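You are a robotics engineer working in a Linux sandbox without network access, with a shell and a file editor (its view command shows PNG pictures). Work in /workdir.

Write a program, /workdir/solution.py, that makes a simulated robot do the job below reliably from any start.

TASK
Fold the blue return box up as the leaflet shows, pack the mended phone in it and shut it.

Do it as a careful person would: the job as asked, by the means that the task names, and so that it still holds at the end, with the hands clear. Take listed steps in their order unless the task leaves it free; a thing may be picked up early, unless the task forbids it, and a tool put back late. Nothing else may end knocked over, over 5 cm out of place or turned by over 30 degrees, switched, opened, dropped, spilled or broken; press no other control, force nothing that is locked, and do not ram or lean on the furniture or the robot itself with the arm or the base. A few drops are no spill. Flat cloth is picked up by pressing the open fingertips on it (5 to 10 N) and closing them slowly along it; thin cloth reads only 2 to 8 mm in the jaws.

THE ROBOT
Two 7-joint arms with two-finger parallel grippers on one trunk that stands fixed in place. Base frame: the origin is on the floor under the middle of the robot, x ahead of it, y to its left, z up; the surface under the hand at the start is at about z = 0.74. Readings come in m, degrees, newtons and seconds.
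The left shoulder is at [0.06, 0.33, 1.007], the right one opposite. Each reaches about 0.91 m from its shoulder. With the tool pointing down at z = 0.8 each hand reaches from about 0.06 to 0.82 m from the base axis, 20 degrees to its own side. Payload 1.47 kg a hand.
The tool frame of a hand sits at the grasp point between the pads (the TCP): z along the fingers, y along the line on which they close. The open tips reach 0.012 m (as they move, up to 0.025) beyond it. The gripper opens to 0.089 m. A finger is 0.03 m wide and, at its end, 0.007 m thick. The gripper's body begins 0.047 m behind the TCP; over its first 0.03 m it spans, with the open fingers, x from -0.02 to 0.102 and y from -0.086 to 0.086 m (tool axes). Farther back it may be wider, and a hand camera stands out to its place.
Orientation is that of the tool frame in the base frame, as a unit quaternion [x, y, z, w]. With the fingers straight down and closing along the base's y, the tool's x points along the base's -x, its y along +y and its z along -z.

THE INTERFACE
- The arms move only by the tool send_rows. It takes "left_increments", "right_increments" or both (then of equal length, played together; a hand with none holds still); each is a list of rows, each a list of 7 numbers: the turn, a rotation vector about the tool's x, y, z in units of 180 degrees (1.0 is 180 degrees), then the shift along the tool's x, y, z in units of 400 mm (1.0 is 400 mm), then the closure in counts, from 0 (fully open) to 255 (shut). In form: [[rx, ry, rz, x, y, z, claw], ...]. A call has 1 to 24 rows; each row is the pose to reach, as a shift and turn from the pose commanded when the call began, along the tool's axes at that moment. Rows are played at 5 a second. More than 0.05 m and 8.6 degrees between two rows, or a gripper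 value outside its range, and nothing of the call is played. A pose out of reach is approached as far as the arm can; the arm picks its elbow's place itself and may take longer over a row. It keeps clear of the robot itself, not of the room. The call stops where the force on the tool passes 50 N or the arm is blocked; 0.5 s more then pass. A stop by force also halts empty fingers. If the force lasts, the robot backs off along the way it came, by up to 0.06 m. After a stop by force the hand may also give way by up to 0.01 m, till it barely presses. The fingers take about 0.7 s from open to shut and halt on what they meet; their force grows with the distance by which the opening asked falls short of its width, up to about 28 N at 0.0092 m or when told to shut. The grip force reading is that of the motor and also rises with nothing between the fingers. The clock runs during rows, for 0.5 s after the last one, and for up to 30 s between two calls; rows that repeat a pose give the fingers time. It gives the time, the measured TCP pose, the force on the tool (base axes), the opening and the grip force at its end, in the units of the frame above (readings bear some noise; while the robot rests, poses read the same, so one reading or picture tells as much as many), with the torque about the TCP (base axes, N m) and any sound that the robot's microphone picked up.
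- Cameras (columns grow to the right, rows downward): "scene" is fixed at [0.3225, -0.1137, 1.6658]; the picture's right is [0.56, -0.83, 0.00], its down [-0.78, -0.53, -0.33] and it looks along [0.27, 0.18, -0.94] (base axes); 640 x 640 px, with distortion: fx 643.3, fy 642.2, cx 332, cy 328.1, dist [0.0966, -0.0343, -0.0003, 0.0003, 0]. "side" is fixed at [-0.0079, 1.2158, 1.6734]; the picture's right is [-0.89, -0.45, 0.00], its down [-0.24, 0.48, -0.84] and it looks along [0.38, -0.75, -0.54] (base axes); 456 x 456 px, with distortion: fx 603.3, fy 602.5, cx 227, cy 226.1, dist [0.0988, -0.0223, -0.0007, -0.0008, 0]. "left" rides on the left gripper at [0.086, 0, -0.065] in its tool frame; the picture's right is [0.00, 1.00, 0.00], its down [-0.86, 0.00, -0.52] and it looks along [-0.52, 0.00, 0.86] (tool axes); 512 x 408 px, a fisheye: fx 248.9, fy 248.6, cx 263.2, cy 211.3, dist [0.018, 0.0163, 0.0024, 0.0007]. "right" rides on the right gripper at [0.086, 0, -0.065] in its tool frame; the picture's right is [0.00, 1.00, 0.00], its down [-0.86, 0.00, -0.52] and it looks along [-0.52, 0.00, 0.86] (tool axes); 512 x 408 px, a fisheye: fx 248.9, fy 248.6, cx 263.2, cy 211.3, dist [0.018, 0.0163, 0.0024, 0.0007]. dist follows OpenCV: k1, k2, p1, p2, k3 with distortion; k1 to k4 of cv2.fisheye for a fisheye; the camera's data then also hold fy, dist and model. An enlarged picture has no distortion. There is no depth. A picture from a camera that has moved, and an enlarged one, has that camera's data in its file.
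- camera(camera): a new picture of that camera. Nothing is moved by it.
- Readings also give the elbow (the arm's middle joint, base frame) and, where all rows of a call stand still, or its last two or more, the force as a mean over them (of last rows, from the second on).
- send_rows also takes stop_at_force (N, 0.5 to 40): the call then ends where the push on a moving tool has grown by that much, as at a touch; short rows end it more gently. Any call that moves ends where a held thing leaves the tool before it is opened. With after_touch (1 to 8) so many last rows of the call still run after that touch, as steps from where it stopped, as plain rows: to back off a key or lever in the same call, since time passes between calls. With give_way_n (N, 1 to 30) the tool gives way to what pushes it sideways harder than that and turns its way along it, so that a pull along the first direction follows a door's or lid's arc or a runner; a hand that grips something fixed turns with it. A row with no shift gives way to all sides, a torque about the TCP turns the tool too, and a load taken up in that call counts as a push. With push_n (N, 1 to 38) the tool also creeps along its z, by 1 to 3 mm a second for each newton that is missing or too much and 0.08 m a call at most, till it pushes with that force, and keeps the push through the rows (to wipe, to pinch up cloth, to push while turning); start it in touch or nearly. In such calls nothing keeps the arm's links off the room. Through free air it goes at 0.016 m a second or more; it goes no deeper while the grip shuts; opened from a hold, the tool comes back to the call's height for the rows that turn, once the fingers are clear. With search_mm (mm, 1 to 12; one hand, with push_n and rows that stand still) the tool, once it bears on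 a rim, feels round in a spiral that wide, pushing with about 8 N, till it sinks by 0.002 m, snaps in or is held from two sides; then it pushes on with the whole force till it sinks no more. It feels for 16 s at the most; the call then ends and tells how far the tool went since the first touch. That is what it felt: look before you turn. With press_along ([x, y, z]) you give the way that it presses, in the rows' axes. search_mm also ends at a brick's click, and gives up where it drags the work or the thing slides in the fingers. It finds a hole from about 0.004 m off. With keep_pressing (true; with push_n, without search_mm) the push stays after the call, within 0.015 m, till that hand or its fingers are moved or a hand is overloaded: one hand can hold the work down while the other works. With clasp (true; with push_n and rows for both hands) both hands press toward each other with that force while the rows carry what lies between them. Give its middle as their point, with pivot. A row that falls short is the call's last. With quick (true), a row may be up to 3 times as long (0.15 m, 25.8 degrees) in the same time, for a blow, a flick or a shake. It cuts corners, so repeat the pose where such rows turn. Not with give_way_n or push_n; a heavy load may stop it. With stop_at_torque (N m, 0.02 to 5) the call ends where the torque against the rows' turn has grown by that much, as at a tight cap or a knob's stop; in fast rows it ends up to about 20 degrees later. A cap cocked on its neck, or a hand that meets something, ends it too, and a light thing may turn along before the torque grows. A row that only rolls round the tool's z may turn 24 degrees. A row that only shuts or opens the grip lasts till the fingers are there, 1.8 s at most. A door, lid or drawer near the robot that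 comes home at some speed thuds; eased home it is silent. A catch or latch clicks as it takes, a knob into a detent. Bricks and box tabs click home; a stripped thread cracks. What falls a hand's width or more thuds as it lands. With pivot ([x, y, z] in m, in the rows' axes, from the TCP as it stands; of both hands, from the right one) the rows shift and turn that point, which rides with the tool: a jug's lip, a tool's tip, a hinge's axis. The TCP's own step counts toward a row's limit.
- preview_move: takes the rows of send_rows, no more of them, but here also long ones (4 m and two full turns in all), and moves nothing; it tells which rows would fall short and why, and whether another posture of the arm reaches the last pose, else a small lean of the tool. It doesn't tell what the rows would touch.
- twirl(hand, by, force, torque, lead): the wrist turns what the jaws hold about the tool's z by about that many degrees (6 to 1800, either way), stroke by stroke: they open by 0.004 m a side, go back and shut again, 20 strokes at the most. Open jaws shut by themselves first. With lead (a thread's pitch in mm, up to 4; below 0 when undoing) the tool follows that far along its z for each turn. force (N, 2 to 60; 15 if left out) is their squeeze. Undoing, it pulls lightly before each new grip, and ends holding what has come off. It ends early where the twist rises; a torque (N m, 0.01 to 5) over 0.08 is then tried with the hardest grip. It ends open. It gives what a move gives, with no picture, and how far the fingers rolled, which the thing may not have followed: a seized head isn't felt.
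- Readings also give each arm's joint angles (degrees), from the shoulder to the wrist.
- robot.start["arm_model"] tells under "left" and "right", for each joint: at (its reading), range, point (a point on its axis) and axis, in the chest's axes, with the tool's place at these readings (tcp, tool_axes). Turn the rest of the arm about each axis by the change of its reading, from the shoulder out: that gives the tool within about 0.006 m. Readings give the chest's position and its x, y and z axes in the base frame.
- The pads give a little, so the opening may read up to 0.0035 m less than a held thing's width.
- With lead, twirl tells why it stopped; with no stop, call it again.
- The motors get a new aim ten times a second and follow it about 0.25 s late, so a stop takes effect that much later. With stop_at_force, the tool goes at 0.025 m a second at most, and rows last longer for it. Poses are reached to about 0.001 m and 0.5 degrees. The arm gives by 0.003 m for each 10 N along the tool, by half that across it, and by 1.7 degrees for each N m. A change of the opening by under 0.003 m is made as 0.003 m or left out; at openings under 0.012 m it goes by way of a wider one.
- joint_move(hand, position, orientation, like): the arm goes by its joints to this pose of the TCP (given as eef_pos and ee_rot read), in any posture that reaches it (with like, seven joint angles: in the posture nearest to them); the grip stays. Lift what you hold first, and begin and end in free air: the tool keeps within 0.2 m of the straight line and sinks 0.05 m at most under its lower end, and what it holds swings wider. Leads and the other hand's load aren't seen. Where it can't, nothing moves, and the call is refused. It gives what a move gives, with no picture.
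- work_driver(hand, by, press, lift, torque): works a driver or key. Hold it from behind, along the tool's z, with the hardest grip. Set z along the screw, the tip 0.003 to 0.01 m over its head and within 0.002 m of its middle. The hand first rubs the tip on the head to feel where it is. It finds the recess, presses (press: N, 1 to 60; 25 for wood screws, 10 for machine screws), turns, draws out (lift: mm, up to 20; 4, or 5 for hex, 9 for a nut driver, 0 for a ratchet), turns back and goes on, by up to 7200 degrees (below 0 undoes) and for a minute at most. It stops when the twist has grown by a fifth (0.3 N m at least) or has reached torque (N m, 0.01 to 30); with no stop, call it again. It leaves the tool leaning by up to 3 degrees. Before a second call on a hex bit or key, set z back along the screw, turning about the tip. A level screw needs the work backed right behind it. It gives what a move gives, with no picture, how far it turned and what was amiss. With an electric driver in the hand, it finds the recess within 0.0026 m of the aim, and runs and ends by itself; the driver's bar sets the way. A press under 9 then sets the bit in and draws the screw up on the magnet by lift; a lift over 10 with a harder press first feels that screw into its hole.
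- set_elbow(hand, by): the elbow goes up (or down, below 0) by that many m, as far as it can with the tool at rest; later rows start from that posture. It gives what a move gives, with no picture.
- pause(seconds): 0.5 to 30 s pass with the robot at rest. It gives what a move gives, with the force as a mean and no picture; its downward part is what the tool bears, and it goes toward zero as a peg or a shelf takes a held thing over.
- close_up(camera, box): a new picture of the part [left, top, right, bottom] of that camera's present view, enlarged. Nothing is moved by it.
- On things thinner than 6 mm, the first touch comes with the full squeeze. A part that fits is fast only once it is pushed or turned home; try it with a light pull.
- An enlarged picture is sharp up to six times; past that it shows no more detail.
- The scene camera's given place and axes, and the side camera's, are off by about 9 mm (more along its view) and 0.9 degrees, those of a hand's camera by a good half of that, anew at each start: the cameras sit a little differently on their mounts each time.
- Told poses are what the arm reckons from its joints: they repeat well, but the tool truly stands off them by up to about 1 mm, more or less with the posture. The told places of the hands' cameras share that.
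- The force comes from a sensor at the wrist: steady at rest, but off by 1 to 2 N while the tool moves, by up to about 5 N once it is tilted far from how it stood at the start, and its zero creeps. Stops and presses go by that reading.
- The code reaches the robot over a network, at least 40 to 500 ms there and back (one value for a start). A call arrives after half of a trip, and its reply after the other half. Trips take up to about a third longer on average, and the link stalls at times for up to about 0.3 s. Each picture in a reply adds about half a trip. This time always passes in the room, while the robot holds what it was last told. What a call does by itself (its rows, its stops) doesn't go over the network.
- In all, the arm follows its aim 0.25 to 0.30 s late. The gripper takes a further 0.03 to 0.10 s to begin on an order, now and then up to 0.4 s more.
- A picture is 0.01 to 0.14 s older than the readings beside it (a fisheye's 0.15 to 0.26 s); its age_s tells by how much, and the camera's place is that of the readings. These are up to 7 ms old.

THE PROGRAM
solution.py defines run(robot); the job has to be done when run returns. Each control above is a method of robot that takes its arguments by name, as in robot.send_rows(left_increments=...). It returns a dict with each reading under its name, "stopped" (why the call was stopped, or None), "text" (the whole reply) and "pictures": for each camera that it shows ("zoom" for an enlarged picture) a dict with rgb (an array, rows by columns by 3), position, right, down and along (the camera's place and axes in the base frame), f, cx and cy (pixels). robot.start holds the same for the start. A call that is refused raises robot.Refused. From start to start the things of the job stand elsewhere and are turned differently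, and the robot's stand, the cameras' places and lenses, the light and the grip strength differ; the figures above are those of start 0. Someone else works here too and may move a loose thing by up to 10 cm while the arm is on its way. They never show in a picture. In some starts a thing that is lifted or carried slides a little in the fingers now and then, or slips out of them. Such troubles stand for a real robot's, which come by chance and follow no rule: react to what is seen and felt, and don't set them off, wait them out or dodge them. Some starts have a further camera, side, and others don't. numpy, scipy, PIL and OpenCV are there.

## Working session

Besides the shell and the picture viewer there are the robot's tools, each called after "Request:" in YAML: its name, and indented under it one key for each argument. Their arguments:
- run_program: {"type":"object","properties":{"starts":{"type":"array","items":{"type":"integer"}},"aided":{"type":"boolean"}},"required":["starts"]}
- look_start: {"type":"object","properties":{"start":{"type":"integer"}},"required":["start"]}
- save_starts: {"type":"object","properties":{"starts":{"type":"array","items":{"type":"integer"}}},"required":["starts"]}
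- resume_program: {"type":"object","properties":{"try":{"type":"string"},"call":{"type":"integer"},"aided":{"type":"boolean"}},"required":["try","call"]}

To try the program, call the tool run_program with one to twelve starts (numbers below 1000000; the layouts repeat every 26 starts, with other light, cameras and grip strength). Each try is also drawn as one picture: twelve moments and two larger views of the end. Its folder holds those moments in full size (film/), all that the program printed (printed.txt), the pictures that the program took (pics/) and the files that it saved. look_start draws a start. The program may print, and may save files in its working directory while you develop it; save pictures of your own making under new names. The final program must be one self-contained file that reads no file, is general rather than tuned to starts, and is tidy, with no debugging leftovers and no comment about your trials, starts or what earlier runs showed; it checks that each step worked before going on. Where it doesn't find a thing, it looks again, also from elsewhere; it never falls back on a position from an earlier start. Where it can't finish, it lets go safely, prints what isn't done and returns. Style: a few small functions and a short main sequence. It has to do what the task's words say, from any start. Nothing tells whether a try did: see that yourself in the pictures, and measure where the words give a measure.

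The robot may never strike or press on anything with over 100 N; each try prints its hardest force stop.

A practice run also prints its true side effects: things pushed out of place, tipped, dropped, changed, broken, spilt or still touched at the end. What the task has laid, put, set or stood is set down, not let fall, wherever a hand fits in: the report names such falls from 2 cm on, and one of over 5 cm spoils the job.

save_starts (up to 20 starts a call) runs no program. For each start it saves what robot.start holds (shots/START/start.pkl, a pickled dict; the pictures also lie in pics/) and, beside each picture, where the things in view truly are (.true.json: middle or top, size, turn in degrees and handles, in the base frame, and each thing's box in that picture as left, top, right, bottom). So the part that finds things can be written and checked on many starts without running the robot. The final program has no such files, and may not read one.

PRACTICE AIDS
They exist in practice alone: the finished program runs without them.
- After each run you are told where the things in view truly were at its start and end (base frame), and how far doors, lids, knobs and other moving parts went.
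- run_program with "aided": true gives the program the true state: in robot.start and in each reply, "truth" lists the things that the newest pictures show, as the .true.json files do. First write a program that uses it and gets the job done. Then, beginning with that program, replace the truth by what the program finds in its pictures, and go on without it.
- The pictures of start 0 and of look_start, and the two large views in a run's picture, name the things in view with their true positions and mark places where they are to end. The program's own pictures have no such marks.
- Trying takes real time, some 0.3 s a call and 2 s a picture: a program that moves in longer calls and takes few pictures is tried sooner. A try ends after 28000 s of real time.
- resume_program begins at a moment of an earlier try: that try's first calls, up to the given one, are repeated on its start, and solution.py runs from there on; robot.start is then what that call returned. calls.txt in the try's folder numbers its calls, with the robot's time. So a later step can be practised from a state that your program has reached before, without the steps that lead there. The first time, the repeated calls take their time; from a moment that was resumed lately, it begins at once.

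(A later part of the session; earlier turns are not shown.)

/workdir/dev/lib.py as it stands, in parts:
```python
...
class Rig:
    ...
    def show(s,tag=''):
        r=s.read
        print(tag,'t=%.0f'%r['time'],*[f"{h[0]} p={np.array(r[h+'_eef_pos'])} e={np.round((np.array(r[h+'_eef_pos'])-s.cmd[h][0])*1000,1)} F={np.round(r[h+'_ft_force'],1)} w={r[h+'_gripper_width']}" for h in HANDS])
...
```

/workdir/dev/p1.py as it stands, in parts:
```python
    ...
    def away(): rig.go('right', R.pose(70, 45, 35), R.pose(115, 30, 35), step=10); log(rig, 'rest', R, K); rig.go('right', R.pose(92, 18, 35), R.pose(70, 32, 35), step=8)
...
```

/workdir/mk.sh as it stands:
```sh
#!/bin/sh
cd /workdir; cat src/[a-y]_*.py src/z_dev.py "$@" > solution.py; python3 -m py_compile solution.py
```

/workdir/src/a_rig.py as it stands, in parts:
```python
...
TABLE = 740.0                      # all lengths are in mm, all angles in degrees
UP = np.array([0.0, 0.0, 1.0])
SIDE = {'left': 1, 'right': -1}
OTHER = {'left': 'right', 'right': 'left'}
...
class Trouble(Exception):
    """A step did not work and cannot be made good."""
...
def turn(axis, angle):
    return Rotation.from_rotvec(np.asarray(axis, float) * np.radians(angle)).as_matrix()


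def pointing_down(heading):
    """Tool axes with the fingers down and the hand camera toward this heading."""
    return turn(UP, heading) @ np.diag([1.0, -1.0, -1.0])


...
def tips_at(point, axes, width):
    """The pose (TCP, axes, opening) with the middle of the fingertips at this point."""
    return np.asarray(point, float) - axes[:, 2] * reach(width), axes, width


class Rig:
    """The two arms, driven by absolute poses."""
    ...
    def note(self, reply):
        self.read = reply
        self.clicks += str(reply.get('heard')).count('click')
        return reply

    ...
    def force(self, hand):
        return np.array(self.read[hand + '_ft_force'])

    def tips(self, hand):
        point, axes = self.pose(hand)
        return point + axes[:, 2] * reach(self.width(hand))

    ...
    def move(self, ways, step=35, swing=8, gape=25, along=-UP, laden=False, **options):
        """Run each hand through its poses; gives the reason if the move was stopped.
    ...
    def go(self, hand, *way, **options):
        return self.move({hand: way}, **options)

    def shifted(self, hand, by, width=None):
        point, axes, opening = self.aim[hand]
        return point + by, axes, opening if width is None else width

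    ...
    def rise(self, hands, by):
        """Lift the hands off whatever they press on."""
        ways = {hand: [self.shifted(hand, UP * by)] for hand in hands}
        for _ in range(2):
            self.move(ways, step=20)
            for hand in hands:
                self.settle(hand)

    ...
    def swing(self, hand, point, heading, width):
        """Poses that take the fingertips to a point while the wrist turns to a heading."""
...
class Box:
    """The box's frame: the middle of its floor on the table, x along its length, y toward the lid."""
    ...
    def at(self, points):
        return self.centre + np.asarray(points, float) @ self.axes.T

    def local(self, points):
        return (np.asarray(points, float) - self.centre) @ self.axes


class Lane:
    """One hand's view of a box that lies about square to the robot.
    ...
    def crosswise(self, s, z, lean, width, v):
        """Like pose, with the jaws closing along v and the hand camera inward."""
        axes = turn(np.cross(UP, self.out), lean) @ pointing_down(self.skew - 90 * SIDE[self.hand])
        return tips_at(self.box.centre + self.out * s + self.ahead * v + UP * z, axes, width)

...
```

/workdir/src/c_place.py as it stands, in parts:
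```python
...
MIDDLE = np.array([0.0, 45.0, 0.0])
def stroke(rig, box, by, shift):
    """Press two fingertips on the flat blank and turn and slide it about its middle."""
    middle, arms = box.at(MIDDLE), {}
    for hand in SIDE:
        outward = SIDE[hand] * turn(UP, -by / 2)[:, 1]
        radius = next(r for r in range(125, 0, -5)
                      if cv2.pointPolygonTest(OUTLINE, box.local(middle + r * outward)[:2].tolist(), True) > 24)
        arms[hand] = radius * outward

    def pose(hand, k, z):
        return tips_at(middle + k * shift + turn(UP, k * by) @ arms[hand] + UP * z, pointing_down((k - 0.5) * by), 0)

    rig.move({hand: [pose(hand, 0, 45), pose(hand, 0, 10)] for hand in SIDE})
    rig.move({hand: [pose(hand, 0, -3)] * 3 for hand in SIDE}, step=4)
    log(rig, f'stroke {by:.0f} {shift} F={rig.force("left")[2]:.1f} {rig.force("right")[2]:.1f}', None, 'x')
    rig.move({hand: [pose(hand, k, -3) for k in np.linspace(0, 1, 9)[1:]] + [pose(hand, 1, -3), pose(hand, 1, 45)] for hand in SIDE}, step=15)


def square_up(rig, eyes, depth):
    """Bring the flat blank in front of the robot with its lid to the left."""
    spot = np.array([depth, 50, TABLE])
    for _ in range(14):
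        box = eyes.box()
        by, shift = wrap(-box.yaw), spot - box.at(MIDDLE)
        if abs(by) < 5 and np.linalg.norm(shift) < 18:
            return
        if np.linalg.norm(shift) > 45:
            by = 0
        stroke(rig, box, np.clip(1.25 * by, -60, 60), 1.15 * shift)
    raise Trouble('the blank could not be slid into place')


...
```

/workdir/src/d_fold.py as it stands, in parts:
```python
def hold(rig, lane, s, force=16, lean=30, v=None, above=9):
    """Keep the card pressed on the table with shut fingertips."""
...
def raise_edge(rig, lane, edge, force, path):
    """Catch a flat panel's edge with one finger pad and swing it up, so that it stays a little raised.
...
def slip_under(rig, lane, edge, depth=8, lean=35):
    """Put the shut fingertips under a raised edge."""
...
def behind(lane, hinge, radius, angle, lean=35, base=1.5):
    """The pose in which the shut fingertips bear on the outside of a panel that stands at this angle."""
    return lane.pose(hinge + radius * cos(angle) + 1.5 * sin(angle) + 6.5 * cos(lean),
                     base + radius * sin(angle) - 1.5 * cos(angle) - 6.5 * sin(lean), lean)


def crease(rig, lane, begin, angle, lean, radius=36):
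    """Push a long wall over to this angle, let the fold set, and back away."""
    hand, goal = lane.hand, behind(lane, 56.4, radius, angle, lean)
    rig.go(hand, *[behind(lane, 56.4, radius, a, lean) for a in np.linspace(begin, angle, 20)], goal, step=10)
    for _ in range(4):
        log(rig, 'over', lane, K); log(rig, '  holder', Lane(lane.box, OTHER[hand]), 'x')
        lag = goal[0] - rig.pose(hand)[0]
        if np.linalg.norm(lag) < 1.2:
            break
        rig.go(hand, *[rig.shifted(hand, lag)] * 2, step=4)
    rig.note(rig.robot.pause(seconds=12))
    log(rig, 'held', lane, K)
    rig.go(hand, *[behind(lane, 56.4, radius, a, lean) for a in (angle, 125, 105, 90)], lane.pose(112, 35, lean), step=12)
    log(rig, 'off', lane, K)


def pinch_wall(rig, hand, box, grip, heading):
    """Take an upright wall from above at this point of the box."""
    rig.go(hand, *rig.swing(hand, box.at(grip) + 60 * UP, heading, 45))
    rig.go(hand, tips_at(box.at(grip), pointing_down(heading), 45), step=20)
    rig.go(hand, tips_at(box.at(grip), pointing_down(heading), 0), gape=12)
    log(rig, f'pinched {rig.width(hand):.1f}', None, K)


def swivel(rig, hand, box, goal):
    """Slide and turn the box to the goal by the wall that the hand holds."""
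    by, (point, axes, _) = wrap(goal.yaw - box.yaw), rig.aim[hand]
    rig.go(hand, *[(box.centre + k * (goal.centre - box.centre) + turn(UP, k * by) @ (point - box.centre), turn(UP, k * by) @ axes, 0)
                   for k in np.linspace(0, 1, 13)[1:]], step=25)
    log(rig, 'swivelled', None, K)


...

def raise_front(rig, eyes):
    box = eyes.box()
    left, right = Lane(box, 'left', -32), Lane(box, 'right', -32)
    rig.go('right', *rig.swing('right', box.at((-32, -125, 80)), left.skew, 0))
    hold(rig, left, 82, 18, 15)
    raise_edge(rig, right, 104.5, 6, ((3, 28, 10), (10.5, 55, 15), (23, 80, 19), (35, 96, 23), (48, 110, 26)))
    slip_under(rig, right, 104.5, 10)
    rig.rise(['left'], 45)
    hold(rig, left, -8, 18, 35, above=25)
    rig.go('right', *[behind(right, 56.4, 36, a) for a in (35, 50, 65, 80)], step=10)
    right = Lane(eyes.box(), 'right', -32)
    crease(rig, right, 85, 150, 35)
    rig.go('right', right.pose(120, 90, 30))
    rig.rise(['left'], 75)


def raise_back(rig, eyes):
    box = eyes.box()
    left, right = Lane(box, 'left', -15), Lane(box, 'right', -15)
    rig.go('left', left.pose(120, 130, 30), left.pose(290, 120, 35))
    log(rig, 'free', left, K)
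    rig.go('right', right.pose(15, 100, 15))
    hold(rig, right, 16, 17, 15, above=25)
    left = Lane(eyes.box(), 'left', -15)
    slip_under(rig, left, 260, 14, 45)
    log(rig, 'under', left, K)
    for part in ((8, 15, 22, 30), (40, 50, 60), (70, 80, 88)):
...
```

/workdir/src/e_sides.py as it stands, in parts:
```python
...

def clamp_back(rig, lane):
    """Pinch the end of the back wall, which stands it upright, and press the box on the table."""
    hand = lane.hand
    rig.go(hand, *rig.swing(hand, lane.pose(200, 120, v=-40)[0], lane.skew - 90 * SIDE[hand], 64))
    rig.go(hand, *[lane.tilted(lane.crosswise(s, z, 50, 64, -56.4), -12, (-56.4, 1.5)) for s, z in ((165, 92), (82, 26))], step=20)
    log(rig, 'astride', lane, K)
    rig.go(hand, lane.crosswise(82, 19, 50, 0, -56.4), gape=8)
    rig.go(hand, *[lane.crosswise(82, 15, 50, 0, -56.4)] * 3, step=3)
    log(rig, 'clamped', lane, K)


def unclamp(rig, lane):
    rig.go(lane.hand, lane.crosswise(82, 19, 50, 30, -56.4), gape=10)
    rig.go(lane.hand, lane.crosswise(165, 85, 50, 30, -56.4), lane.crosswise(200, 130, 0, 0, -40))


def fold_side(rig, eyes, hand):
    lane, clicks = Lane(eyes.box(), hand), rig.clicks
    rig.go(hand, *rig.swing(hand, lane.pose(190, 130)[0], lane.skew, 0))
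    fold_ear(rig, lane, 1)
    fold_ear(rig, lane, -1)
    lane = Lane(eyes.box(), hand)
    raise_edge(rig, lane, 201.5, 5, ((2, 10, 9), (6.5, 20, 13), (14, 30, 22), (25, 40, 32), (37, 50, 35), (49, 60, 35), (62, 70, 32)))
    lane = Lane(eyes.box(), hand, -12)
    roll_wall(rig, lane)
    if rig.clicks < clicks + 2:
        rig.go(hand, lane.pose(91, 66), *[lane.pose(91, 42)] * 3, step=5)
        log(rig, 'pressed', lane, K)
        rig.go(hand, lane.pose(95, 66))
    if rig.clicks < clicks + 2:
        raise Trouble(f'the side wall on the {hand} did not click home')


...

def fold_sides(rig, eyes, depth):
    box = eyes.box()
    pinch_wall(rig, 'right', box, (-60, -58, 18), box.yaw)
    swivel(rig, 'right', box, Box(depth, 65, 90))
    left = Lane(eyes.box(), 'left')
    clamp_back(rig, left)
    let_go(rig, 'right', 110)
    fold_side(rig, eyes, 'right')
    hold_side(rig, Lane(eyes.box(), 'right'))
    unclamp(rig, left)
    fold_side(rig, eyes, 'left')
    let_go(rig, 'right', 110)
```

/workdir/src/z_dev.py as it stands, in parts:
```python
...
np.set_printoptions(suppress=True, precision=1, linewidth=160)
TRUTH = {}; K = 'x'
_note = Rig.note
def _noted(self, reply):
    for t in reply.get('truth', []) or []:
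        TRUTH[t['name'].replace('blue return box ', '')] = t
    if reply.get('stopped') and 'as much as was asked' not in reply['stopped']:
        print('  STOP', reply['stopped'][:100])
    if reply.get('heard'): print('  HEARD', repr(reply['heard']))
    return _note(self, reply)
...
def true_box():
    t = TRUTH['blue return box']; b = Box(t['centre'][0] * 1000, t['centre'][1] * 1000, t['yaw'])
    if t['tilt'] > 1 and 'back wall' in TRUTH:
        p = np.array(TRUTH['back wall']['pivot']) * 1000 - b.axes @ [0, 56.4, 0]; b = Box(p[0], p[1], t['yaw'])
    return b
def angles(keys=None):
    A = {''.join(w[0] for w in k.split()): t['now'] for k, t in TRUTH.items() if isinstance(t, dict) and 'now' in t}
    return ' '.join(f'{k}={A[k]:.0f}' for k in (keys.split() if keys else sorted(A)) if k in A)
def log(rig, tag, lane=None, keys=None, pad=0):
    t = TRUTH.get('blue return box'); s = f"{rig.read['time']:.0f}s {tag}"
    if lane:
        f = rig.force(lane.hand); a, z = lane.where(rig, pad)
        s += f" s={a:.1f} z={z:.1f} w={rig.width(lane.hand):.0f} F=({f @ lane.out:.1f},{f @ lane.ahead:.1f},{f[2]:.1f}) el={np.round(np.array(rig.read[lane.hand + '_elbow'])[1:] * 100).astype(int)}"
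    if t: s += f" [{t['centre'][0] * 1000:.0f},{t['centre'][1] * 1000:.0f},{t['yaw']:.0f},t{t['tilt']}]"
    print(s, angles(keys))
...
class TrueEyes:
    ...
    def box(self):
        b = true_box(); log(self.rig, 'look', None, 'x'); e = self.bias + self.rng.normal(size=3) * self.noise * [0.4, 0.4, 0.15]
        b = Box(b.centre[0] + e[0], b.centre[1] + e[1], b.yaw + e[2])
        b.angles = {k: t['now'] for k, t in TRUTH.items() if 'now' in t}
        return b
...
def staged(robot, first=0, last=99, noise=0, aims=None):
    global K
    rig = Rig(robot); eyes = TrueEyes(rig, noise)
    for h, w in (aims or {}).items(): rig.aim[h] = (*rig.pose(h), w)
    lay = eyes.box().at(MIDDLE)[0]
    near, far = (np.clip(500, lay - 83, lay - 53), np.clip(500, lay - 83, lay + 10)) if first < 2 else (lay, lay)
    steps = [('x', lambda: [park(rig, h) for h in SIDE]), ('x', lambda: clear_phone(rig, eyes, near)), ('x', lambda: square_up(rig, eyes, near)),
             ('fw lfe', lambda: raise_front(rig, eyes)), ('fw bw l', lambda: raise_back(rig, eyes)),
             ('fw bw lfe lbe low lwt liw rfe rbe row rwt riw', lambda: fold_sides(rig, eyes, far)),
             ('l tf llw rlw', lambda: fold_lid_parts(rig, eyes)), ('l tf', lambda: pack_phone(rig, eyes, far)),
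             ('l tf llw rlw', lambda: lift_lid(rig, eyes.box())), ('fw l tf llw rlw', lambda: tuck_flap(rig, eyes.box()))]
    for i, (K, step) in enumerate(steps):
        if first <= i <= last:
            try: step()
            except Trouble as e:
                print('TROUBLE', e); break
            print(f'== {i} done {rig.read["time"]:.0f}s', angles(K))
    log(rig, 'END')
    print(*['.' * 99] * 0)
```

```bash
cd /workdir; for s in 9 5 15; do echo "-- $s"; grep -E -A9 "== 4" runs/063_start$s/printed.txt | cut -c1-125 | sed -E 's/lfe.*//' ; grep -E "STOP.*force|== [0-3]" runs/063_start$s/printed.txt | cut -c1-100; done; awk '$2>150 && $2<180' runs/063_start9/calls.txt | tr '\n' ';'
```

```text
-- 9
== 4 done 157s fw=86 bw=78 l=-21
157s look [490,15,2,t0] 
162s pinched 2.7 [490,15,2,t0] fw=90 bw=77 
165s swivelled [502,65,90,t1] fw=89 bw=77 
165s look [502,65,90,t1] 
172s astride s=86.7 z=26.5 w=66 F=(11.1,-5.3,7.5) el=[ 43 124] [507,56,91,t1] fw=90 bw=46 
176s clamped s=84.2 z=21.2 w=25 F=(16.2,-22.9,32.4) el=[ 44 125] [518,50,89,t1] fw=91 bw=29 
180s look [529,50,91,t14] 
190s ear s=76.2 z=22.3 w=0 F=(6.5,7.1,8.9) el=[-34 120] [507,45,85,t38] fw=90 bw=65 
199s off s=159.8 z=66.2 w=0 F=(0.8,-1.7,1.8) el=[-37 124] [513,43,86,t35] fw=90 bw=62 
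== 0 done 8s 
== 1 done 28s 
== 2 done 36s 
== 3 done 103s fw=90 lfe=-25
  STOP stopped in row 10 (right hand): the force on the tool passed its limit at 52 N (the readings 
-- 5
== 4 done 166s fw=88 bw=78 l=-22
166s look [368,10,-2,t0] 
171s pinched 2.7 [367,8,-2,t0] fw=90 bw=77 
174s swivelled [432,66,90,t1] fw=89 bw=76 
174s look [432,66,90,t1] 
180s astride s=88.3 z=25.5 w=67 F=(11.3,-5.3,6.5) el=[ 32 128] [436,56,92,t1] fw=90 bw=50 
184s clamped s=85.8 z=20.9 w=26 F=(13.7,-24.7,32.3) el=[ 32 129] [447,51,89,t1] fw=91 bw=34 
188s look [459,52,92,t17] 
  STOP stopped in row 17 (right hand): the force on the tool passed its limit at 53 N (the readings are fro
197s ear s=115.5 z=26.5 w=0 F=(-0.2,1.4,0.4) el=[-32 124] [445,61,89,t27] fw=90 bw=64 
== 0 done 7s 
== 1 done 24s 
  STOP stopped in row 6 (right hand): the force on the tool passed its limit at 50 N (the readings a
== 2 done 51s 
== 3 done 114s fw=90 lfe=-25
  STOP stopped in row 17 (right hand): the force on the tool passed its limit at 53 N (the readings 
-- 15
== 4 done 186s fw=88 bw=71 l=-16
186s look [575,-4,5,t0] 
190s pinched 2.9 [575,-6,5,t0] fw=90 bw=71 
194s swivelled [562,66,90,t0] fw=90 bw=68 
194s look [562,66,90,t0] 
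202s astride s=85.0 z=25.9 w=67 F=(10.1,-6.5,6.3) el=[ 55 111] [567,56,91,t0] fw=90 bw=44 
206s clamped s=82.6 z=21.0 w=26 F=(14.8,-22.2,23.0) el=[ 57 111] [578,50,89,t0] fw=92 bw=28 
210s look [589,50,91,t14] 
  STOP stopped in row 17 (right hand): the arm was blocked; the commanded pose is now the measured one
220s ear s=115.9 z=26.7 w=0 F=(-0.7,1.0,1.6) el=[-31 118] [577,60,88,t27] fw=91 bw=58 
== 0 done 8s 
== 1 done 31s 
== 2 done 63s 
== 3 done 129s fw=91 lfe=-27
  STOP stopped in row 20 (right hand): the force on the tool passed its limit at 50 N (the readings 
64 150.9 s send_rows;65 153.4 s send_rows;66 155.9 s send_rows;67 156.8 s send_rows;68 158.1 s send_rows;69 159.6 s send_rows;70 161.9 s send_rows;71 165.0 s send_rows;72 168.3 s send_rows;73 171.6 s send_rows;74 174.1 s send_rows;75 175.6 s send_rows;76 177.9 s send_rows;77 179.8 s send_rows;
```

```bash
cd /workdir; for s in 9 5 15; do echo "-- $s"; grep -B2 -A1 -E "STOP.*force" runs/063_start$s/printed.txt | cut -c1-115 | sed -E 's/lfe.*//'; done; grep -A12 "== 3" runs/063_start15/printed.txt | cut -c1-120;  grep -A14 "== 1" runs/063_start15/printed.txt | cut -c1-120; awk '$2<55' runs/063_start5/calls.txt | tail -14 | tr '\n' ';'
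```

```text
-- 9
190s ear s=76.2 z=22.3 w=0 F=(6.5,7.1,8.9) el=[-34 120] [507,45,85,t38] fw=90 bw=65 
199s off s=159.8 z=66.2 w=0 F=(0.8,-1.7,1.8) el=[-37 124] [513,43,86,t35] fw=90 bw=62 
  STOP stopped in row 10 (right hand): the force on the tool passed its limit at 52 N (the readings are fro
206s ear s=70.8 z=16.0 w=0 F=(1.2,-2.0,2.3) el=[-34 122] [473,32,63,t39] fw=90 bw=52 
-- 5
32s look [345,15,-39,t0] 
35s stroke 49 [-6.2  0.   0. ] F=13.8 15.2 [346,15,-39,t0] 
  STOP stopped in row 6 (right hand): the force on the tool passed its limit at 50 N (the readings are from
37s look [356,9,-24,t0] 
--
184s clamped s=85.8 z=20.9 w=26 F=(13.7,-24.7,32.3) el=[ 32 129] [447,51,89,t1] fw=91 bw=34 
188s look [459,52,92,t17] 
  STOP stopped in row 17 (right hand): the force on the tool passed its limit at 53 N (the readings are fro
197s ear s=115.5 z=26.5 w=0 F=(-0.2,1.4,0.4) el=[-32 124] [445,61,89,t27] fw=90 bw=64 
-- 15
152s look [574,10,4,t0] 
155s down s=64.7 z=46.9 w=0 F=(2.9,0.4,1.1) el=[ 48 117] [574,10,4,t0] fw=88 bw=86 l=2
  STOP stopped in row 20 (right hand): the force on the tool passed its limit at 50 N (the readings are fro
160s over s=33.3 z=39.9 w=0 F=(2.8,-0.5,3.7) el=[ 46 116] [576,0,5,t0] fw=88 bw=112 l=-5
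== 3 done 129s fw=91 lfe=-27
129s look [573,12,4,t13] 
133s free s=288.7 z=119.4 w=0 F=(-0.9,-0.3,0.1) el=[ 49 124] [573,12,4,t13] fw=91 bw=13 l=-0
141s hold s=15.6 z=3.1 w=0 F=(1.1,-3.1,20.3) el=[-21 121] [573,10,4,t0] fw=88 bw=13 l=-0
141s look [573,10,4,t0] 
144s rest s=277.7 z=5.6 w=0 F=(-0.5,-0.5,0.0) el=[ 55 116] [573,10,4,t0] fw=88 bw=13 l=-0
146s under s=246.2 z=6.3 w=0 F=(-0.1,-0.2,-0.3) el=[ 54 116] [573,10,4,t0] fw=88 bw=13 l=-0
148s lid up s=223.1 z=88.4 w=0 F=(-0.1,-0.6,-0.3) el=[ 54 118] [573,10,4,t0] fw=88 bw=28 l=5
150s lid up s=155.7 z=157.7 w=0 F=(0.7,-1.2,-0.8) el=[ 51 121] [573,10,4,t0] fw=88 bw=52 l=11
152s lid up s=68.9 z=163.0 w=0 F=(0.9,0.2,-0.4) el=[ 48 121] [574,10,4,t0] fw=88 bw=80 l=9
152s look [574,10,4,t0] 
155s down s=64.7 z=46.9 w=0 F=(2.9,0.4,1.1) el=[ 48 117] [574,10,4,t0] fw=88 bw=86 l=2
  STOP stopped in row 20 (right hand): the force on the tool passed its limit at 50 N (the readings are fro
== 1 done 31s 
31s look [684,20,62,t0] 
36s stroke 0 [-95.4  10.2   0. ] F=8.4 8.2 [684,20,62,t0] 
40s look [610,28,62,t0] 
43s stroke -60 [-10.3   1.    0. ] F=10.3 8.2 [611,28,62,t0] 
48s look [593,3,19,t0] 
52s stroke -24 [-19.6   5.1   0. ] F=10.2 9.7 [593,3,19,t0] 
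56s look [584,3,9,t0] 
60s stroke -11 [-18.    2.9   0. ] F=9.4 9.1 [584,3,9,t0] 
63s look [576,4,4,t0] 
== 2 done 63s 
63s look [576,4,4,t0] 
68s hold s=83.3 z=2.7 w=0 F=(2.0,-2.5,21.0) el=[ 35 123] [576,4,4,t0] fw=-0 lfe=0
73s table -1.0 s=112.7 z=1.1 w=46 F=(0.6,-1.4,3.2) el=[-22 123] [576,4,4,t0] fw=-0 lfe=0
75s edge 101.5 s=103.8 z=1.2 w=46 F=(2.6,-0.4,4.3) el=[-21 123] [576,4,4,t0] fw=-0 lfe=0
14 26.6 s send_rows;15 28.4 s send_rows;16 31.7 s send_rows;17 33.5 s send_rows;18 35.3 s send_rows;19 37.1 s send_rows;20 38.7 s send_rows;21 40.5 s send_rows;22 43.9 s send_rows;23 45.5 s send_rows;24 47.3 s send_rows;25 50.6 s send_rows;26 51.9 s send_rows;27 53.6 s send_rows;
```

```bash
cd /workdir; python3 - <<'E'
s=open('src/z_dev.py').read()
s=s.replace("TRUTH = {}; K = 'x'\n","TRUTH = {}; K = 'x'\nimport builtins\n_log = open('log.txt', 'w', buffering=1)\ndef print(*a, **k): builtins.print(*a, **k, file=_log)\nshow = builtins.print\n")
s=s.replace("print('  STOP', reply['stopped'][:100])","print('  STOP', reply['stopped'][:400 if 'limit' in reply['stopped'] else 60], *([reply['left_ft_force'], reply['right_ft_force']] if 'limit' in reply['stopped'] else []))")
s=s.replace("    log(rig, 'END')\n    print(*['.' * 99] * 0)\n","    log(rig, 'END')\n")
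s=s.replace("print('TROUBLE', e); break","print('TROUBLE', e); show('TROUBLE', i, e); break")
open('src/z_dev.py','w').write(s)
s=open('src/e_sides.py').read()
a=s.index("def clamp_back"); b=s.index("def fold_side")
s=s[:a]+'''def clamp_back(rig, lane):
    """Pinch the end of the back wall, which stands it upright, and press the box on the table."""
    hand = lane.hand
    rig.go(hand, *rig.swing(hand, lane.pose(200, 120, v=-58)[0], lane.skew - 90 * SIDE[hand], 50))
    rig.go(hand, lane.crosswise(170, 70, 58, 50, -58), lane.crosswise(82, 18, 58, 50, -58), step=20)
    log(rig, 'astride', lane, K)
    rig.go(hand, lane.crosswise(82, 18, 58, 0, -56.4), gape=8)
    rig.go(hand, *[lane.crosswise(82, 15, 58, 0, -56.4)] * 3, step=3)
    log(rig, 'clamped', lane, K)


def unclamp(rig, lane):
    rig.go(lane.hand, lane.crosswise(82, 18, 58, 30, -56.4), gape=10)
    rig.go(lane.hand, lane.crosswise(170, 70, 58, 30, -56.4), lane.crosswise(200, 130, 0, 0, -40))


'''+s[b:]
open('src/e_sides.py','w').write(s)
E
cat > dev/x3.py <<'E'
def run(robot):
    global K
    rig = Rig(robot); eyes = TrueEyes(rig); K = 'x'
    box = eyes.box(); by = 49; shift = np.array([-6.2, 0, 0])
    middle, arms = box.at(MIDDLE), {}
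    for hand in SIDE:
        rig.aim[hand] = (rig.pose(hand)[0] * [1, 1, 0] + UP * (TABLE - 3 + 24.6), rig.pose(hand)[1], 0)
        arms[hand] = (rig.tips(hand) - middle) * [1, 1, 0]
    def pose(hand, k, z):
        return tips_at(middle + k * shift + turn(UP, k * by) @ arms[hand] + UP * z, pointing_down((k - 0.5) * by), 0)
    for k in np.linspace(0, 1, 9)[1:]:
        stop = rig.move({hand: [pose(hand, k, -3)] for hand in SIDE}, step=15)
        b = true_box()
        print(f'{k:.2f} yaw {b.yaw}', *[(b.local(rig.tips(h)), rig.force(h)) for h in SIDE])
        if stop: print(rig.read['text']); break
E
./mk.sh dev/x3.py
```

```text
(no output)
```

Request:
resume_program:
  try: "063_start5"
  call: 18
  aided: true

```text
start 5: the program ran to its end; ended at 42 s after 7 calls; force stops 1, the hardest at 50 N; side effects: return box is still touched; return box front is still touched; return box lid is still touched; picture: runs/064_start5/film.png
truly, at the start (base frame, m): blue return box middle [0.392, -0.018, 0.741], turned -40.0 degrees; mended phone middle [0.392, -0.277, 0.748], turned -53.0 degrees; blue return box inside top [0.395, -0.015, 0.743], turned -40.0 degrees; blue return box lid middle [0.495, 0.103, 0.741], turned to -0.0 degrees (shut 90.0, open 0.0); blue return box back wall middle [0.444, 0.043, 0.741], turned to -0.0 degrees (shut 90.0, open 0.0); blue return box left lid wing middle [0.417, 0.172, 0.741], turned to 0.0 degrees (shut 90.0, open 0.0); blue return box left back ear middle [0.352, 0.119, 0.741], turned to 0.0 degrees (shut 90.0, open 0.0); blue return box tuck flap middle [0.544, 0.16, 0.741], turned to -0.0 degrees (shut 90.0, open 0.0); blue return box right lid wing middle [0.576, 0.037, 0.741],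 turned to 0.0 degrees (shut 90.0, open 0.0); blue return box right back ear middle [0.534, -0.036, 0.741], turned to 0.0 degrees (shut 90.0, open 0.0); blue return box left outer wall middle [0.299, 0.061, 0.741], turned to -0.0 degrees (shut 90.0, open 0.0); blue return box left wall top middle [0.278, 0.079, 0.741], turned to 0.0 degrees (shut 90.0, open 0.0); blue return box right outer wall middle [0.485, -0.098, 0.741], turned to 0.0 degrees (shut 90.0, open 0.0); blue return box left inner wall middle [0.257, 0.096, 0.741], turned to 0.0 degrees (shut 90.0, open 0.0); blue return box front wall middle [0.34, -0.08, 0.741], turned to 0.0 degrees (shut 90.0, open 0.0); blue return box right wall top middle [0.506, -0.116, 0.741], turned to 0.0 degrees (shut 90.0, open 0.0)
truly, at the end (base frame, m): blue return box middle [0.362, 0.004, 0.742], turned -14.0 degrees; mended phone middle [0.388, -0.296, 0.748], turned -90.0 degrees; blue return box inside top [0.363, 0.008, 0.743], turned -14.0 degrees; blue return box left lid wing middle [0.3, 0.186, 0.742], turned to 0.5 degrees (shut 90.0, open 0.0); blue return box lid middle [0.4, 0.159, 0.741], turned to 0.1 degrees (shut 90.0, open 0.0); blue return box front wall middle [0.342, -0.074, 0.742], turned to 0.0 degrees (shut 90.0, open 0.0); blue return box right front ear middle [0.458, -0.102, 0.742], turned to 0.2 degrees (shut 90.0, open 0.0); blue return box right outer wall middle [0.48, -0.026, 0.742], turned to 0.1 degrees (shut 90.0, open 0.0); blue return box left back ear middle [0.265, 0.11, 0.742], turned to 0.5 degrees (shut 90.0, open 0.0); blue return box back wall middle [0.381, 0.082, 0.742], turned to -0.1 degrees (shut 90.0, open 0.0); blue return box tuck flap middle [0.419, 0.232, 0.742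], turned to 0.6 degrees (shut 90.0, open 0.0); blue return box right wall top middle [0.507, -0.033, 0.742], turned to -0.0 degrees (shut 90.0, open 0.0); blue return box right inner wall middle [0.533, -0.039, 0.742], turned to -0.0 degrees (shut 90.0, open 0.0); blue return box right back ear middle [0.497, 0.052, 0.742], turned to 0.4 degrees (shut 90.0, open 0.0); blue return box left outer wall middle [0.243, 0.034, 0.742], turned to 0.2 degrees (shut 90.0, open 0.0); blue return box right lid wing middle [0.502, 0.135, 0.742], turned to 0.5 degrees (shut 90.0, open 0.0)
truly, parts that move: blue return box lid turns from 90 (shut) to 0 (open) degrees: -0 at the start, -0 to 0.1 on the way, 0.1 at the end; blue return box back wall turns from 90 (shut) to 0 (open) degrees: -0 at the start, -0.2 to -0 on the way, -0.1 at the end; blue return box left lid wing turns from 90 (shut) to 0 (open) degrees: 0 at the start, 0 to 0.5 on the way, 0.5 at the end; blue return box left back ear turns from 90 (shut) to 0 (open) degrees: 0 at the start, 0 to 0.5 on the way, 0.5 at the end; blue return box tuck flap turns from 90 (shut) to 0 (open) degrees: -0 at the start, -0 to 0.6 on the way, 0.6 at the end; blue return box right lid wing turns from 90 (shut) to 0 (open) degrees: 0 at the start, 0 to 0.5 on the way, 0.5 at the end; blue return box right back ear turns from 90 (shut) to 0 (open) degrees: 0 at the start, 0 to 0.5 on the way, 0.4 at the end; blue return box left outer wall turns from 90 (shut) to 0 (open) degrees: -0 at the start, -0 to 0.3 on the way, 0.2 at the end
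```

```bash
cd /workdir; ls runs/064*; cat runs/064*/log.txt | cut -c1-400
```

```text
calls.txt
film
film.png
log.txt
printed.txt
solution.py
35s look [346,15,-39,t0] 
0.12 yaw -36.0 (array([-34.3, 164.9,   2.6]), array([ 5.1, -1.1,  9.7])) (array([ 34.3, -71.7,   2.7]), array([-4.6,  2.5, 12.6]))
0.25 yaw -32.0 (array([-39.4, 162.3,   2.5]), array([ 5.2, -0.5, 10. ])) (array([ 37.5, -71.7,   2.6]), array([-6. ,  0.6, 13.4]))
0.38 yaw -29.0 (array([-48. , 159.2,   2.5]), array([ 5.6,  1.1, 10.7])) (array([ 41.8, -69.8,   2.6]), array([-5.7,  0.4, 14.5]))
0.50 yaw -25.0 (array([-52.8, 157.3,   2.7]), array([ 5.3, -0.4, 11. ])) (array([ 45.8, -67.6,   2.7]), array([-7.3, -0.2, 15.2]))
0.62 yaw -21.0 (array([-56.9, 154.9,   2.4]), array([ 5.7,  0.8, 11.1])) (array([ 49.9, -65.8,   2.7]), array([-5.6, -0.5, 13.5]))
0.75 yaw -17.0 (array([-60.7, 153.2,   2.4]), array([ 5.9,  2.1, 11. ])) (array([ 54.2, -63.5,   2.5]), array([-5.3, -1.3, 14.4]))
  STOP stopped in row 1 (right hand): the force on the tool passed its limit at 50 N (the readings are from after the stop); the commanded pose is now the measured one [0.3, 0.7, 0.7] [-0.7, -0.1, 1.5]
0.88 yaw -14.0 (array([-61.6, 153.3,   3. ]), array([0.3, 0.7, 0.7])) (array([ 58.7, -61.2,   2.8]), array([-0.7, -0.1,  1.5]))
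time: 41.5
left_eef_pos: [0.339, 0.1678, 0.7676]
left_ee_rot: [0.989, 0.148, 0.006, 0.004]
left_ft_force: [0.3, 0.7, 0.7]
left_torque: [-0.04, 0.05, 0.0]
left_gripper_width: 0.0
left_finger_force: 22.2
left_joint angles: [-13.0, -2.5, 44.3, 159.8, 4.4, 21.3, 44.0]
left_elbow: [0.092, 0.3, 1.3011]
right_eef_pos: [0.4042, -0.0695, 0.7674]
right_ee_rot: [0.99, 0.14, 0.0, 0.001]
right_ft_force: [-0.7, -0.1, 1.5]
right_torque: [-0.02, -0.03, 0.01]
right_gripper_width: 0.0
right_finger_force: 22.3
right_joint angles: [36.9, 14.4, 0.2, 137.0, -0.2, 28.7, 21.2]
right_elbow: [0.1589, -0.2561, 1.2779]
left joints allow a turn about the tool's z of: [220.0, -130.0]
right joints allow a turn about the tool's z of: [200.0, -240.0]
chest position: [-0.0001, 0.0003, 1.0071]
chest axes: [[1.0, 0.0001, 0.0], [-0.0001, 1.0, -0.0001], [0.0, 0.0001, 1.0]]
stops so far: 1, the hardest at 50 N
stopped in row 1 (right hand): the force on the tool passed its limit at 50 N (the readings are from after the stop); the commanded pose is now the measured one
```

```bash
cd /workdir; python3 - <<'E'
s=open('src/c_place.py').read()
a=s.index("    rig.move({hand: [pose(hand, 0, -3)] * 3"); b=s.index("def square_up")
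s=s[:a]+'''    rig.move({hand: [pose(hand, 0, -1)] * 3 for hand in SIDE}, step=4)
    log(rig, f'stroke {by:.0f} {shift} F={rig.force("left")[2]:.1f} {rig.force("right")[2]:.1f}', None, 'x')
    rig.move({hand: [pose(hand, k, -1) for k in (*np.linspace(0, 1, 9)[1:], 1)] for hand in SIDE}, step=15)
    rig.rise(SIDE, 45)


'''+s[b:]
open('src/c_place.py','w').write(s)

s=open('src/d_fold.py').read()
a=s.index("def crease"); b=s.index("def pinch_wall")
s=s[:a]+'''def crease(rig, lane, begin, angle, lean, radius):
    """Push a long wall over to this angle, let the fold set, and back away."""
    hand, goal = lane.hand, behind(lane, 56.4, radius, angle, lean)
    stop = rig.go(hand, *[behind(lane, 56.4, radius, a, lean) for a in np.linspace(begin, angle, 20)], goal, step=10)
    for _ in range(4):
        log(rig, 'over', lane, K); log(rig, '  holder', Lane(lane.box, OTHER[hand]), 'x')
        lag = goal[0] - rig.pose(hand)[0]
        if stop or np.linalg.norm(lag) < 1.2:
            break
        stop = rig.go(hand, *[rig.shifted(hand, lag)] * 2, step=4)
    if not stop:
        rig.note(rig.robot.pause(seconds=12))
    log(rig, 'held', lane, K)
    rig.go(hand, *[behind(lane, 56.4, radius, a, lean) for a in (125, 105, 90)], lane.pose(112, 35, lean), step=12)
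    rig.go(hand, lane.pose(230, 45, lean) if hand == 'left' else lane.pose(130, 60, lean), step=25)
    rig.rise([OTHER[hand]], 85)
    log(rig, 'off', lane, K)


def set_wall(rig, eyes, hand, wall, grip, push, enough):
    """Overbend a wall that the hand holds upright, again if need be, till it stands by itself."""
    angle, lean, radius = push
    lane = Lane(eyes.box(), hand, grip['v'])
    for _ in range(4):
        rig.go(hand, behind(lane, 56.4, radius, 85, lean), step=12)
        crease(rig, lane, 85, angle, lean, radius)
        lane = Lane(eyes.box(), hand, grip['v'])
        if lane.box.angles[wall] > enough:
            return
        hold(rig, Lane(lane.box, OTHER[hand]), above=25, **grip)
        rig.go(hand, lane.pose(112, 30, lean), behind(lane, 56.4, radius, 55, lean), step=20)
        lane = Lane(eyes.box(), hand, grip['v'])
    raise Trouble(f'the {wall} does not stay up')


'''+s[b:]
a=s.index("def raise_front")
s=s[:a]+'''def raise_front(rig, eyes):
    box, grip = eyes.box(), dict(s=-8, force=15, lean=35, v=-32)
    left, right = Lane(box, 'left', -32), Lane(box, 'right', -32)
    rig.go('right', *rig.swing('right', box.at((-32, -125, 80)), left.skew, 0))
    hold(rig, left, 82, 18, 15)
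    raise_edge(rig, right, 104.5, 6, ((3, 28, 10), (10.5, 55, 15), (23, 80, 19), (35, 96, 23), (48, 110, 26)))
    slip_under(rig, right, 104.5, 10)
    rig.rise(['left'], 45)
    hold(rig, left, above=25, **grip)
    rig.go('right', *[behind(right, 56.4, 36, a) for a in (35, 50, 65, 80)], step=10)
    set_wall(rig, eyes, 'right', 'front wall', grip, (150, 35, 36), 84)


def raise_back(rig, eyes):
    box, grip = eyes.box(), dict(s=16, force=13, lean=15, v=-15)
    left, right = Lane(box, 'left', -15), Lane(box, 'right', -15)
    rig.go('left', left.pose(120, 130, 30), left.pose(290, 120, 35))
    rig.go('right', right.pose(120, 100, 30), right.pose(15, 100, 15))
    hold(rig, right, above=25, **grip)
    left = Lane(eyes.box(), 'left', -15)
    slip_under(rig, left, 260, 14, 45)
    rig.go('left', *[behind(left, 56.4, np.interp(a, [60, 88], [186, 165]), a, 50) for a in (8, 15, 22, 30, 40, 50, 60, 70, 80, 88)], step=25)
    log(rig, 'lid up', left, K)
    set_wall(rig, eyes, 'left', 'back wall', grip, (138, 48, 49), 72)
    rig.go('left', left.pose(270, 120, 20), step=25)
'''
open('src/d_fold.py','w').write(s)

s=open('src/e_sides.py').read()
s=s.replace('''def fold_sides(rig, eyes, depth):
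    box = eyes.box()
    pinch_wall(rig, 'right', box, (-60, -58, 18), box.yaw)
    swivel(rig, 'right', box, Box(depth, 65, 90))
''','''def turn_box(rig, eyes, depth):
    box = eyes.box()
    pinch_wall(rig, 'right', box, (-60, -58, 18), box.yaw)
    swivel(rig, 'right', box, Box(depth, 65, 90))


def fold_sides(rig, eyes):
''')
open('src/e_sides.py','w').write(s)
s=open('src/z_dev.py').read()
s=s.replace("('fw bw lfe lbe low lwt liw rfe rbe row rwt riw', lambda: fold_sides(rig, eyes, far)),","('fw bw', lambda: turn_box(rig, eyes, far)), ('fw bw lfe lbe low lwt liw rfe rbe row rwt riw', lambda: fold_sides(rig, eyes)),")
s=s.replace("    return ' '.join(f'{k}={A[k]:.0f}' for k in (keys.split() if keys else sorted(A)) if k in A)","    return ' '.join(f'{k}={A[k]:.0f}' for k in (keys.split() if keys else sorted(A)) if k in A and abs(A[k]) > 2)")
s=s.replace(" el={np.round(np.array(rig.read[lane.hand + '_elbow'])[1:] * 100).astype(int)}","")
s=s.replace("b = true_box(); log(self.rig, 'look', None, 'x'); e","b = true_box(); e")
open('src/z_dev.py','w').write(s)
E
cat > dev/x3.py <<'E'
def run(robot):
    staged(robot, 6, aims={'right': 0})
E
./mk.sh dev/x3.py
```

```text
(no output)
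```

Request:
resume_program:
  try: "063_start9"
  call: 71
  aided: true

```text
start 9: the program ran to its end; ended at 258 s after 34 calls; force stops 0; side effects: return box back is still touched; return box right back ear is still touched; return box left inner is still touched; picture: runs/065_start9/film.png
truly, at the start (base frame, m): blue return box middle [0.54, 0.083, 0.741], turned 2.0 degrees; mended phone middle [0.6, -0.204, 0.748], turned -167.0 degrees; blue return box inside top [0.54, 0.087, 0.743], turned 2.0 degrees; blue return box left back ear middle [0.418, 0.157, 0.741], turned to 0.0 degrees (shut 90.0, open 0.0); blue return box left lid wing middle [0.429, 0.24, 0.741], turned to 0.0 degrees (shut 90.0, open 0.0); blue return box left front ear middle [0.424, -0.001, 0.741], turned to -0.0 degrees (shut 90.0, open 0.0); blue return box left outer wall middle [0.418, 0.078, 0.741], turned to 0.0 degrees (shut 90.0, open 0.0); blue return box left wall top middle [0.39, 0.077, 0.741], turned to 0.0 degrees (shut 90.0, open 0.0); blue return box back wall middle [0.537, 0.164, 0.741], turned to -0.0 degrees (shut 90.0, open 0.0); blue return box lid middle [0.534, 0.242, 0.741], turned to -0.0 degrees (shut 90.0, open 0.0); blue return box left inner wall middle [0.363, 0.076, 0.741], turned to 0.0 degrees (shut 90.0, open 0.0); blue return box tuck flap middle [0.531, 0.318, 0.741], turned to -0.0 degrees (shut 90.0, open 0.0); blue return box front wall middle [0.543, 0.003, 0.741], turned to 0.0 degrees (shut 90.0, open 0.0); blue return box right lid wing middle [0.638, 0.248, 0.741], turned to 0.0 degrees (shut 90.0, open 0.0); blue return box right back ear middle [0.656, 0.167, 0.741], turned to 0.0 degrees (shut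 90.0, open 0.0); blue return box right outer wall middle [0.662, 0.088, 0.741], turned to 0.0 degrees (shut 90.0, open 0.0)
truly, at the end (base frame, m): blue return box middle [0.501, 0.064, 0.742], turned 90.0 degrees; mended phone middle [0.505, -0.296, 0.748], turned -90.0 degrees; blue return box inside top [0.497, 0.064, 0.743], turned 90.0 degrees; blue return box right back ear middle [0.445, 0.184, 0.764], turned to 0.7 degrees (shut 90.0, open 0.0); blue return box left inner wall middle [0.501, -0.047, 0.796], turned to 24.1 degrees (shut 90.0, open 0.0); blue return box left wall top middle [0.501, -0.067, 0.778], turned to 73.0 degrees (shut 90.0, open 0.0); blue return box right outer wall middle [0.501, 0.187, 0.742], turned to 0.2 degrees (shut 90.0, open 0.0); blue return box left lid wing middle [0.424, -0.04, 0.842], turned to 0.3 degrees (shut 90.0, open 0.0); blue return box left back ear middle [0.469, -0.033, 0.764], turned to 85.6 degrees (shut 90.0, open 0.0); blue return box right lid wing middle [0.424, 0.168, 0.843], turned to 0.3 degrees (shut 90.0, open 0.0); blue return box left outer wall middle [0.501, -0.051, 0.759], turned to 44.7 degrees (shut 90.0, open 0.0); blue return box right wall top middle [0.501, 0.214, 0.742], turned to -0.0 degrees (shut 90.0, open 0.0); blue return box left front ear middle [0.533, -0.033, 0.765], turned to 85.3 degrees (shut 90.0, open 0.0); blue return box right inner wall middle [0.501, 0.241, 0.742], turned to -0.0 degrees (shut 90.0, open 0.0); blue return box back wall middle [0.444, 0.064, 0.766], turned to 89.6 degrees (shut 90.0, open 0.0); blue return box lid middle [0.424, 0.064, 0.841], turned to -20.7 degrees (shut 90.0, open 0.0)
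truly, parts that move: blue return box left back ear turns from 90 (shut) to 0 (open) degrees: 0 at the start, -7.2 to 145.3 on the way, 85.6 at the end; blue return box left lid wing turns from 90 (shut) to 0 (open) degrees: 0 at the start, 0 to 0.4 on the way, 0.3 at the end; blue return box left front ear turns from 90 (shut) to 0 (open) degrees: -0 at the start, -46.5 to 142.3 on the way, 85.3 at the end; blue return box left outer wall turns from 90 (shut) to 0 (open) degrees: 0 at the start, 0 to 90.6 on the way, 44.7 at the end; blue return box left wall top turns from 90 (shut) to 0 (open) degrees: 0 at the start, 0 to 98.5 on the way, 73 at the end; blue return box back wall turns from 90 (shut) to 0 (open) degrees: -0 at the start, -0 to 138 on the way, 89.6 at the end; blue return box lid turns from 90 (shut) to 0 (open) degrees: -0 at the start, -43.5 to 11.1 on the way, -20.7 at the end; blue return box left inner wall turns from 90 (shut) to 0 (open) degrees: 0 at the start, 0 to 55 on the way, 24.1 at the end
TROUBLE 6 the side wall on the right did not click home
```

```bash
cd /workdir; grep -vE " (table|edge) " runs/065*/log.txt | cut -c1-170
```

```text
172s astride s=82.9 z=17.6 w=50 F=(1.5,-0.1,1.7) [502,65,90,t1] fw=89 bw=75 lfe=-25 rfe=-25
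177s clamped s=81.5 z=16.8 w=3 F=(0.5,-0.3,10.5) [502,65,90,t0] fw=89 bw=90 lfe=-25 rfe=-25
191s ear s=69.6 z=17.1 w=0 F=(1.6,-1.9,2.2) [501,65,90,t0] fw=88 bw=90 lfe=142 rfe=-25
200s off s=159.9 z=64.7 w=0 F=(0.8,-2.0,2.2) [501,65,90,t0] fw=88 bw=90 lfe=82 rfe=-25
206s ear s=70.1 z=16.8 w=0 F=(1.6,-1.9,1.7) [501,66,90,t0] fw=87 bw=90 lfe=82 lbe=145 rfe=-25
216s off s=159.9 z=64.3 w=0 F=(1.0,-2.0,2.1) [501,65,90,t0] fw=87 bw=90 lfe=82 lbe=84 rfe=-25
230s lifted s=133.5 z=71.4 w=45 F=(2.4,-1.2,1.8) [501,68,90,t0] fw=87 bw=90 lfe=82 lbe=84 low=30 lwt=49 liw=19 rfe=-25
237s rising s=100.4 z=59.9 w=0 F=(2.3,-1.4,5.7) [502,67,90,t0] fw=87 bw=90 lfe=88 lbe=89 low=78 lwt=45 liw=15 rfe=-25
241s corner s=84.8 z=49.2 w=0 F=(1.7,-2.0,12.4) [502,67,90,t0] fw=87 bw=90 lfe=93 lbe=90 low=91 lwt=98 liw=10 rfe=-25
246s rolled s=64.2 z=19.7 w=32 F=(-5.0,2.3,12.7) [502,67,90,t0] fw=92 bw=90 lfe=91 lbe=92 low=90 lwt=98 liw=47 rfe=-25
247s closing s=84.5 z=19.9 w=32 F=(-9.2,0.6,10.1) [501,63,90,t0] fw=91 bw=90 lfe=90 lbe=90 low=89 lwt=98 liw=48 rfe=-25
249s closed s=84.8 z=20.0 w=32 F=(-9.0,0.5,10.5) [501,63,90,t0] fw=91 bw=90 lfe=90 lbe=90 low=89 lwt=98 liw=48 rfe=-25
  STOP stopped in row 1 (right hand): the held thing left the tool;
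255s free s=94.6 z=70.8 w=36 F=(0.7,-0.3,0.0) [501,63,89,t0] fw=91 bw=90 lfe=87 lbe=86 low=50 lwt=57 liw=27 rfe=-25
257s pressed s=93.6 z=48.7 w=12 F=(7.3,-2.5,12.6) [502,66,90,t0] fw=91 bw=90 lfe=85 lbe=85 low=37 lwt=98 liw=24 rfe=-25
TROUBLE the side wall on the right did not click home
258s END [501,65,90,t0] bw=90 fw=91 l=-21 lbe=86 lfe=85 liw=24 low=45 lwt=73 rfe=-25
```

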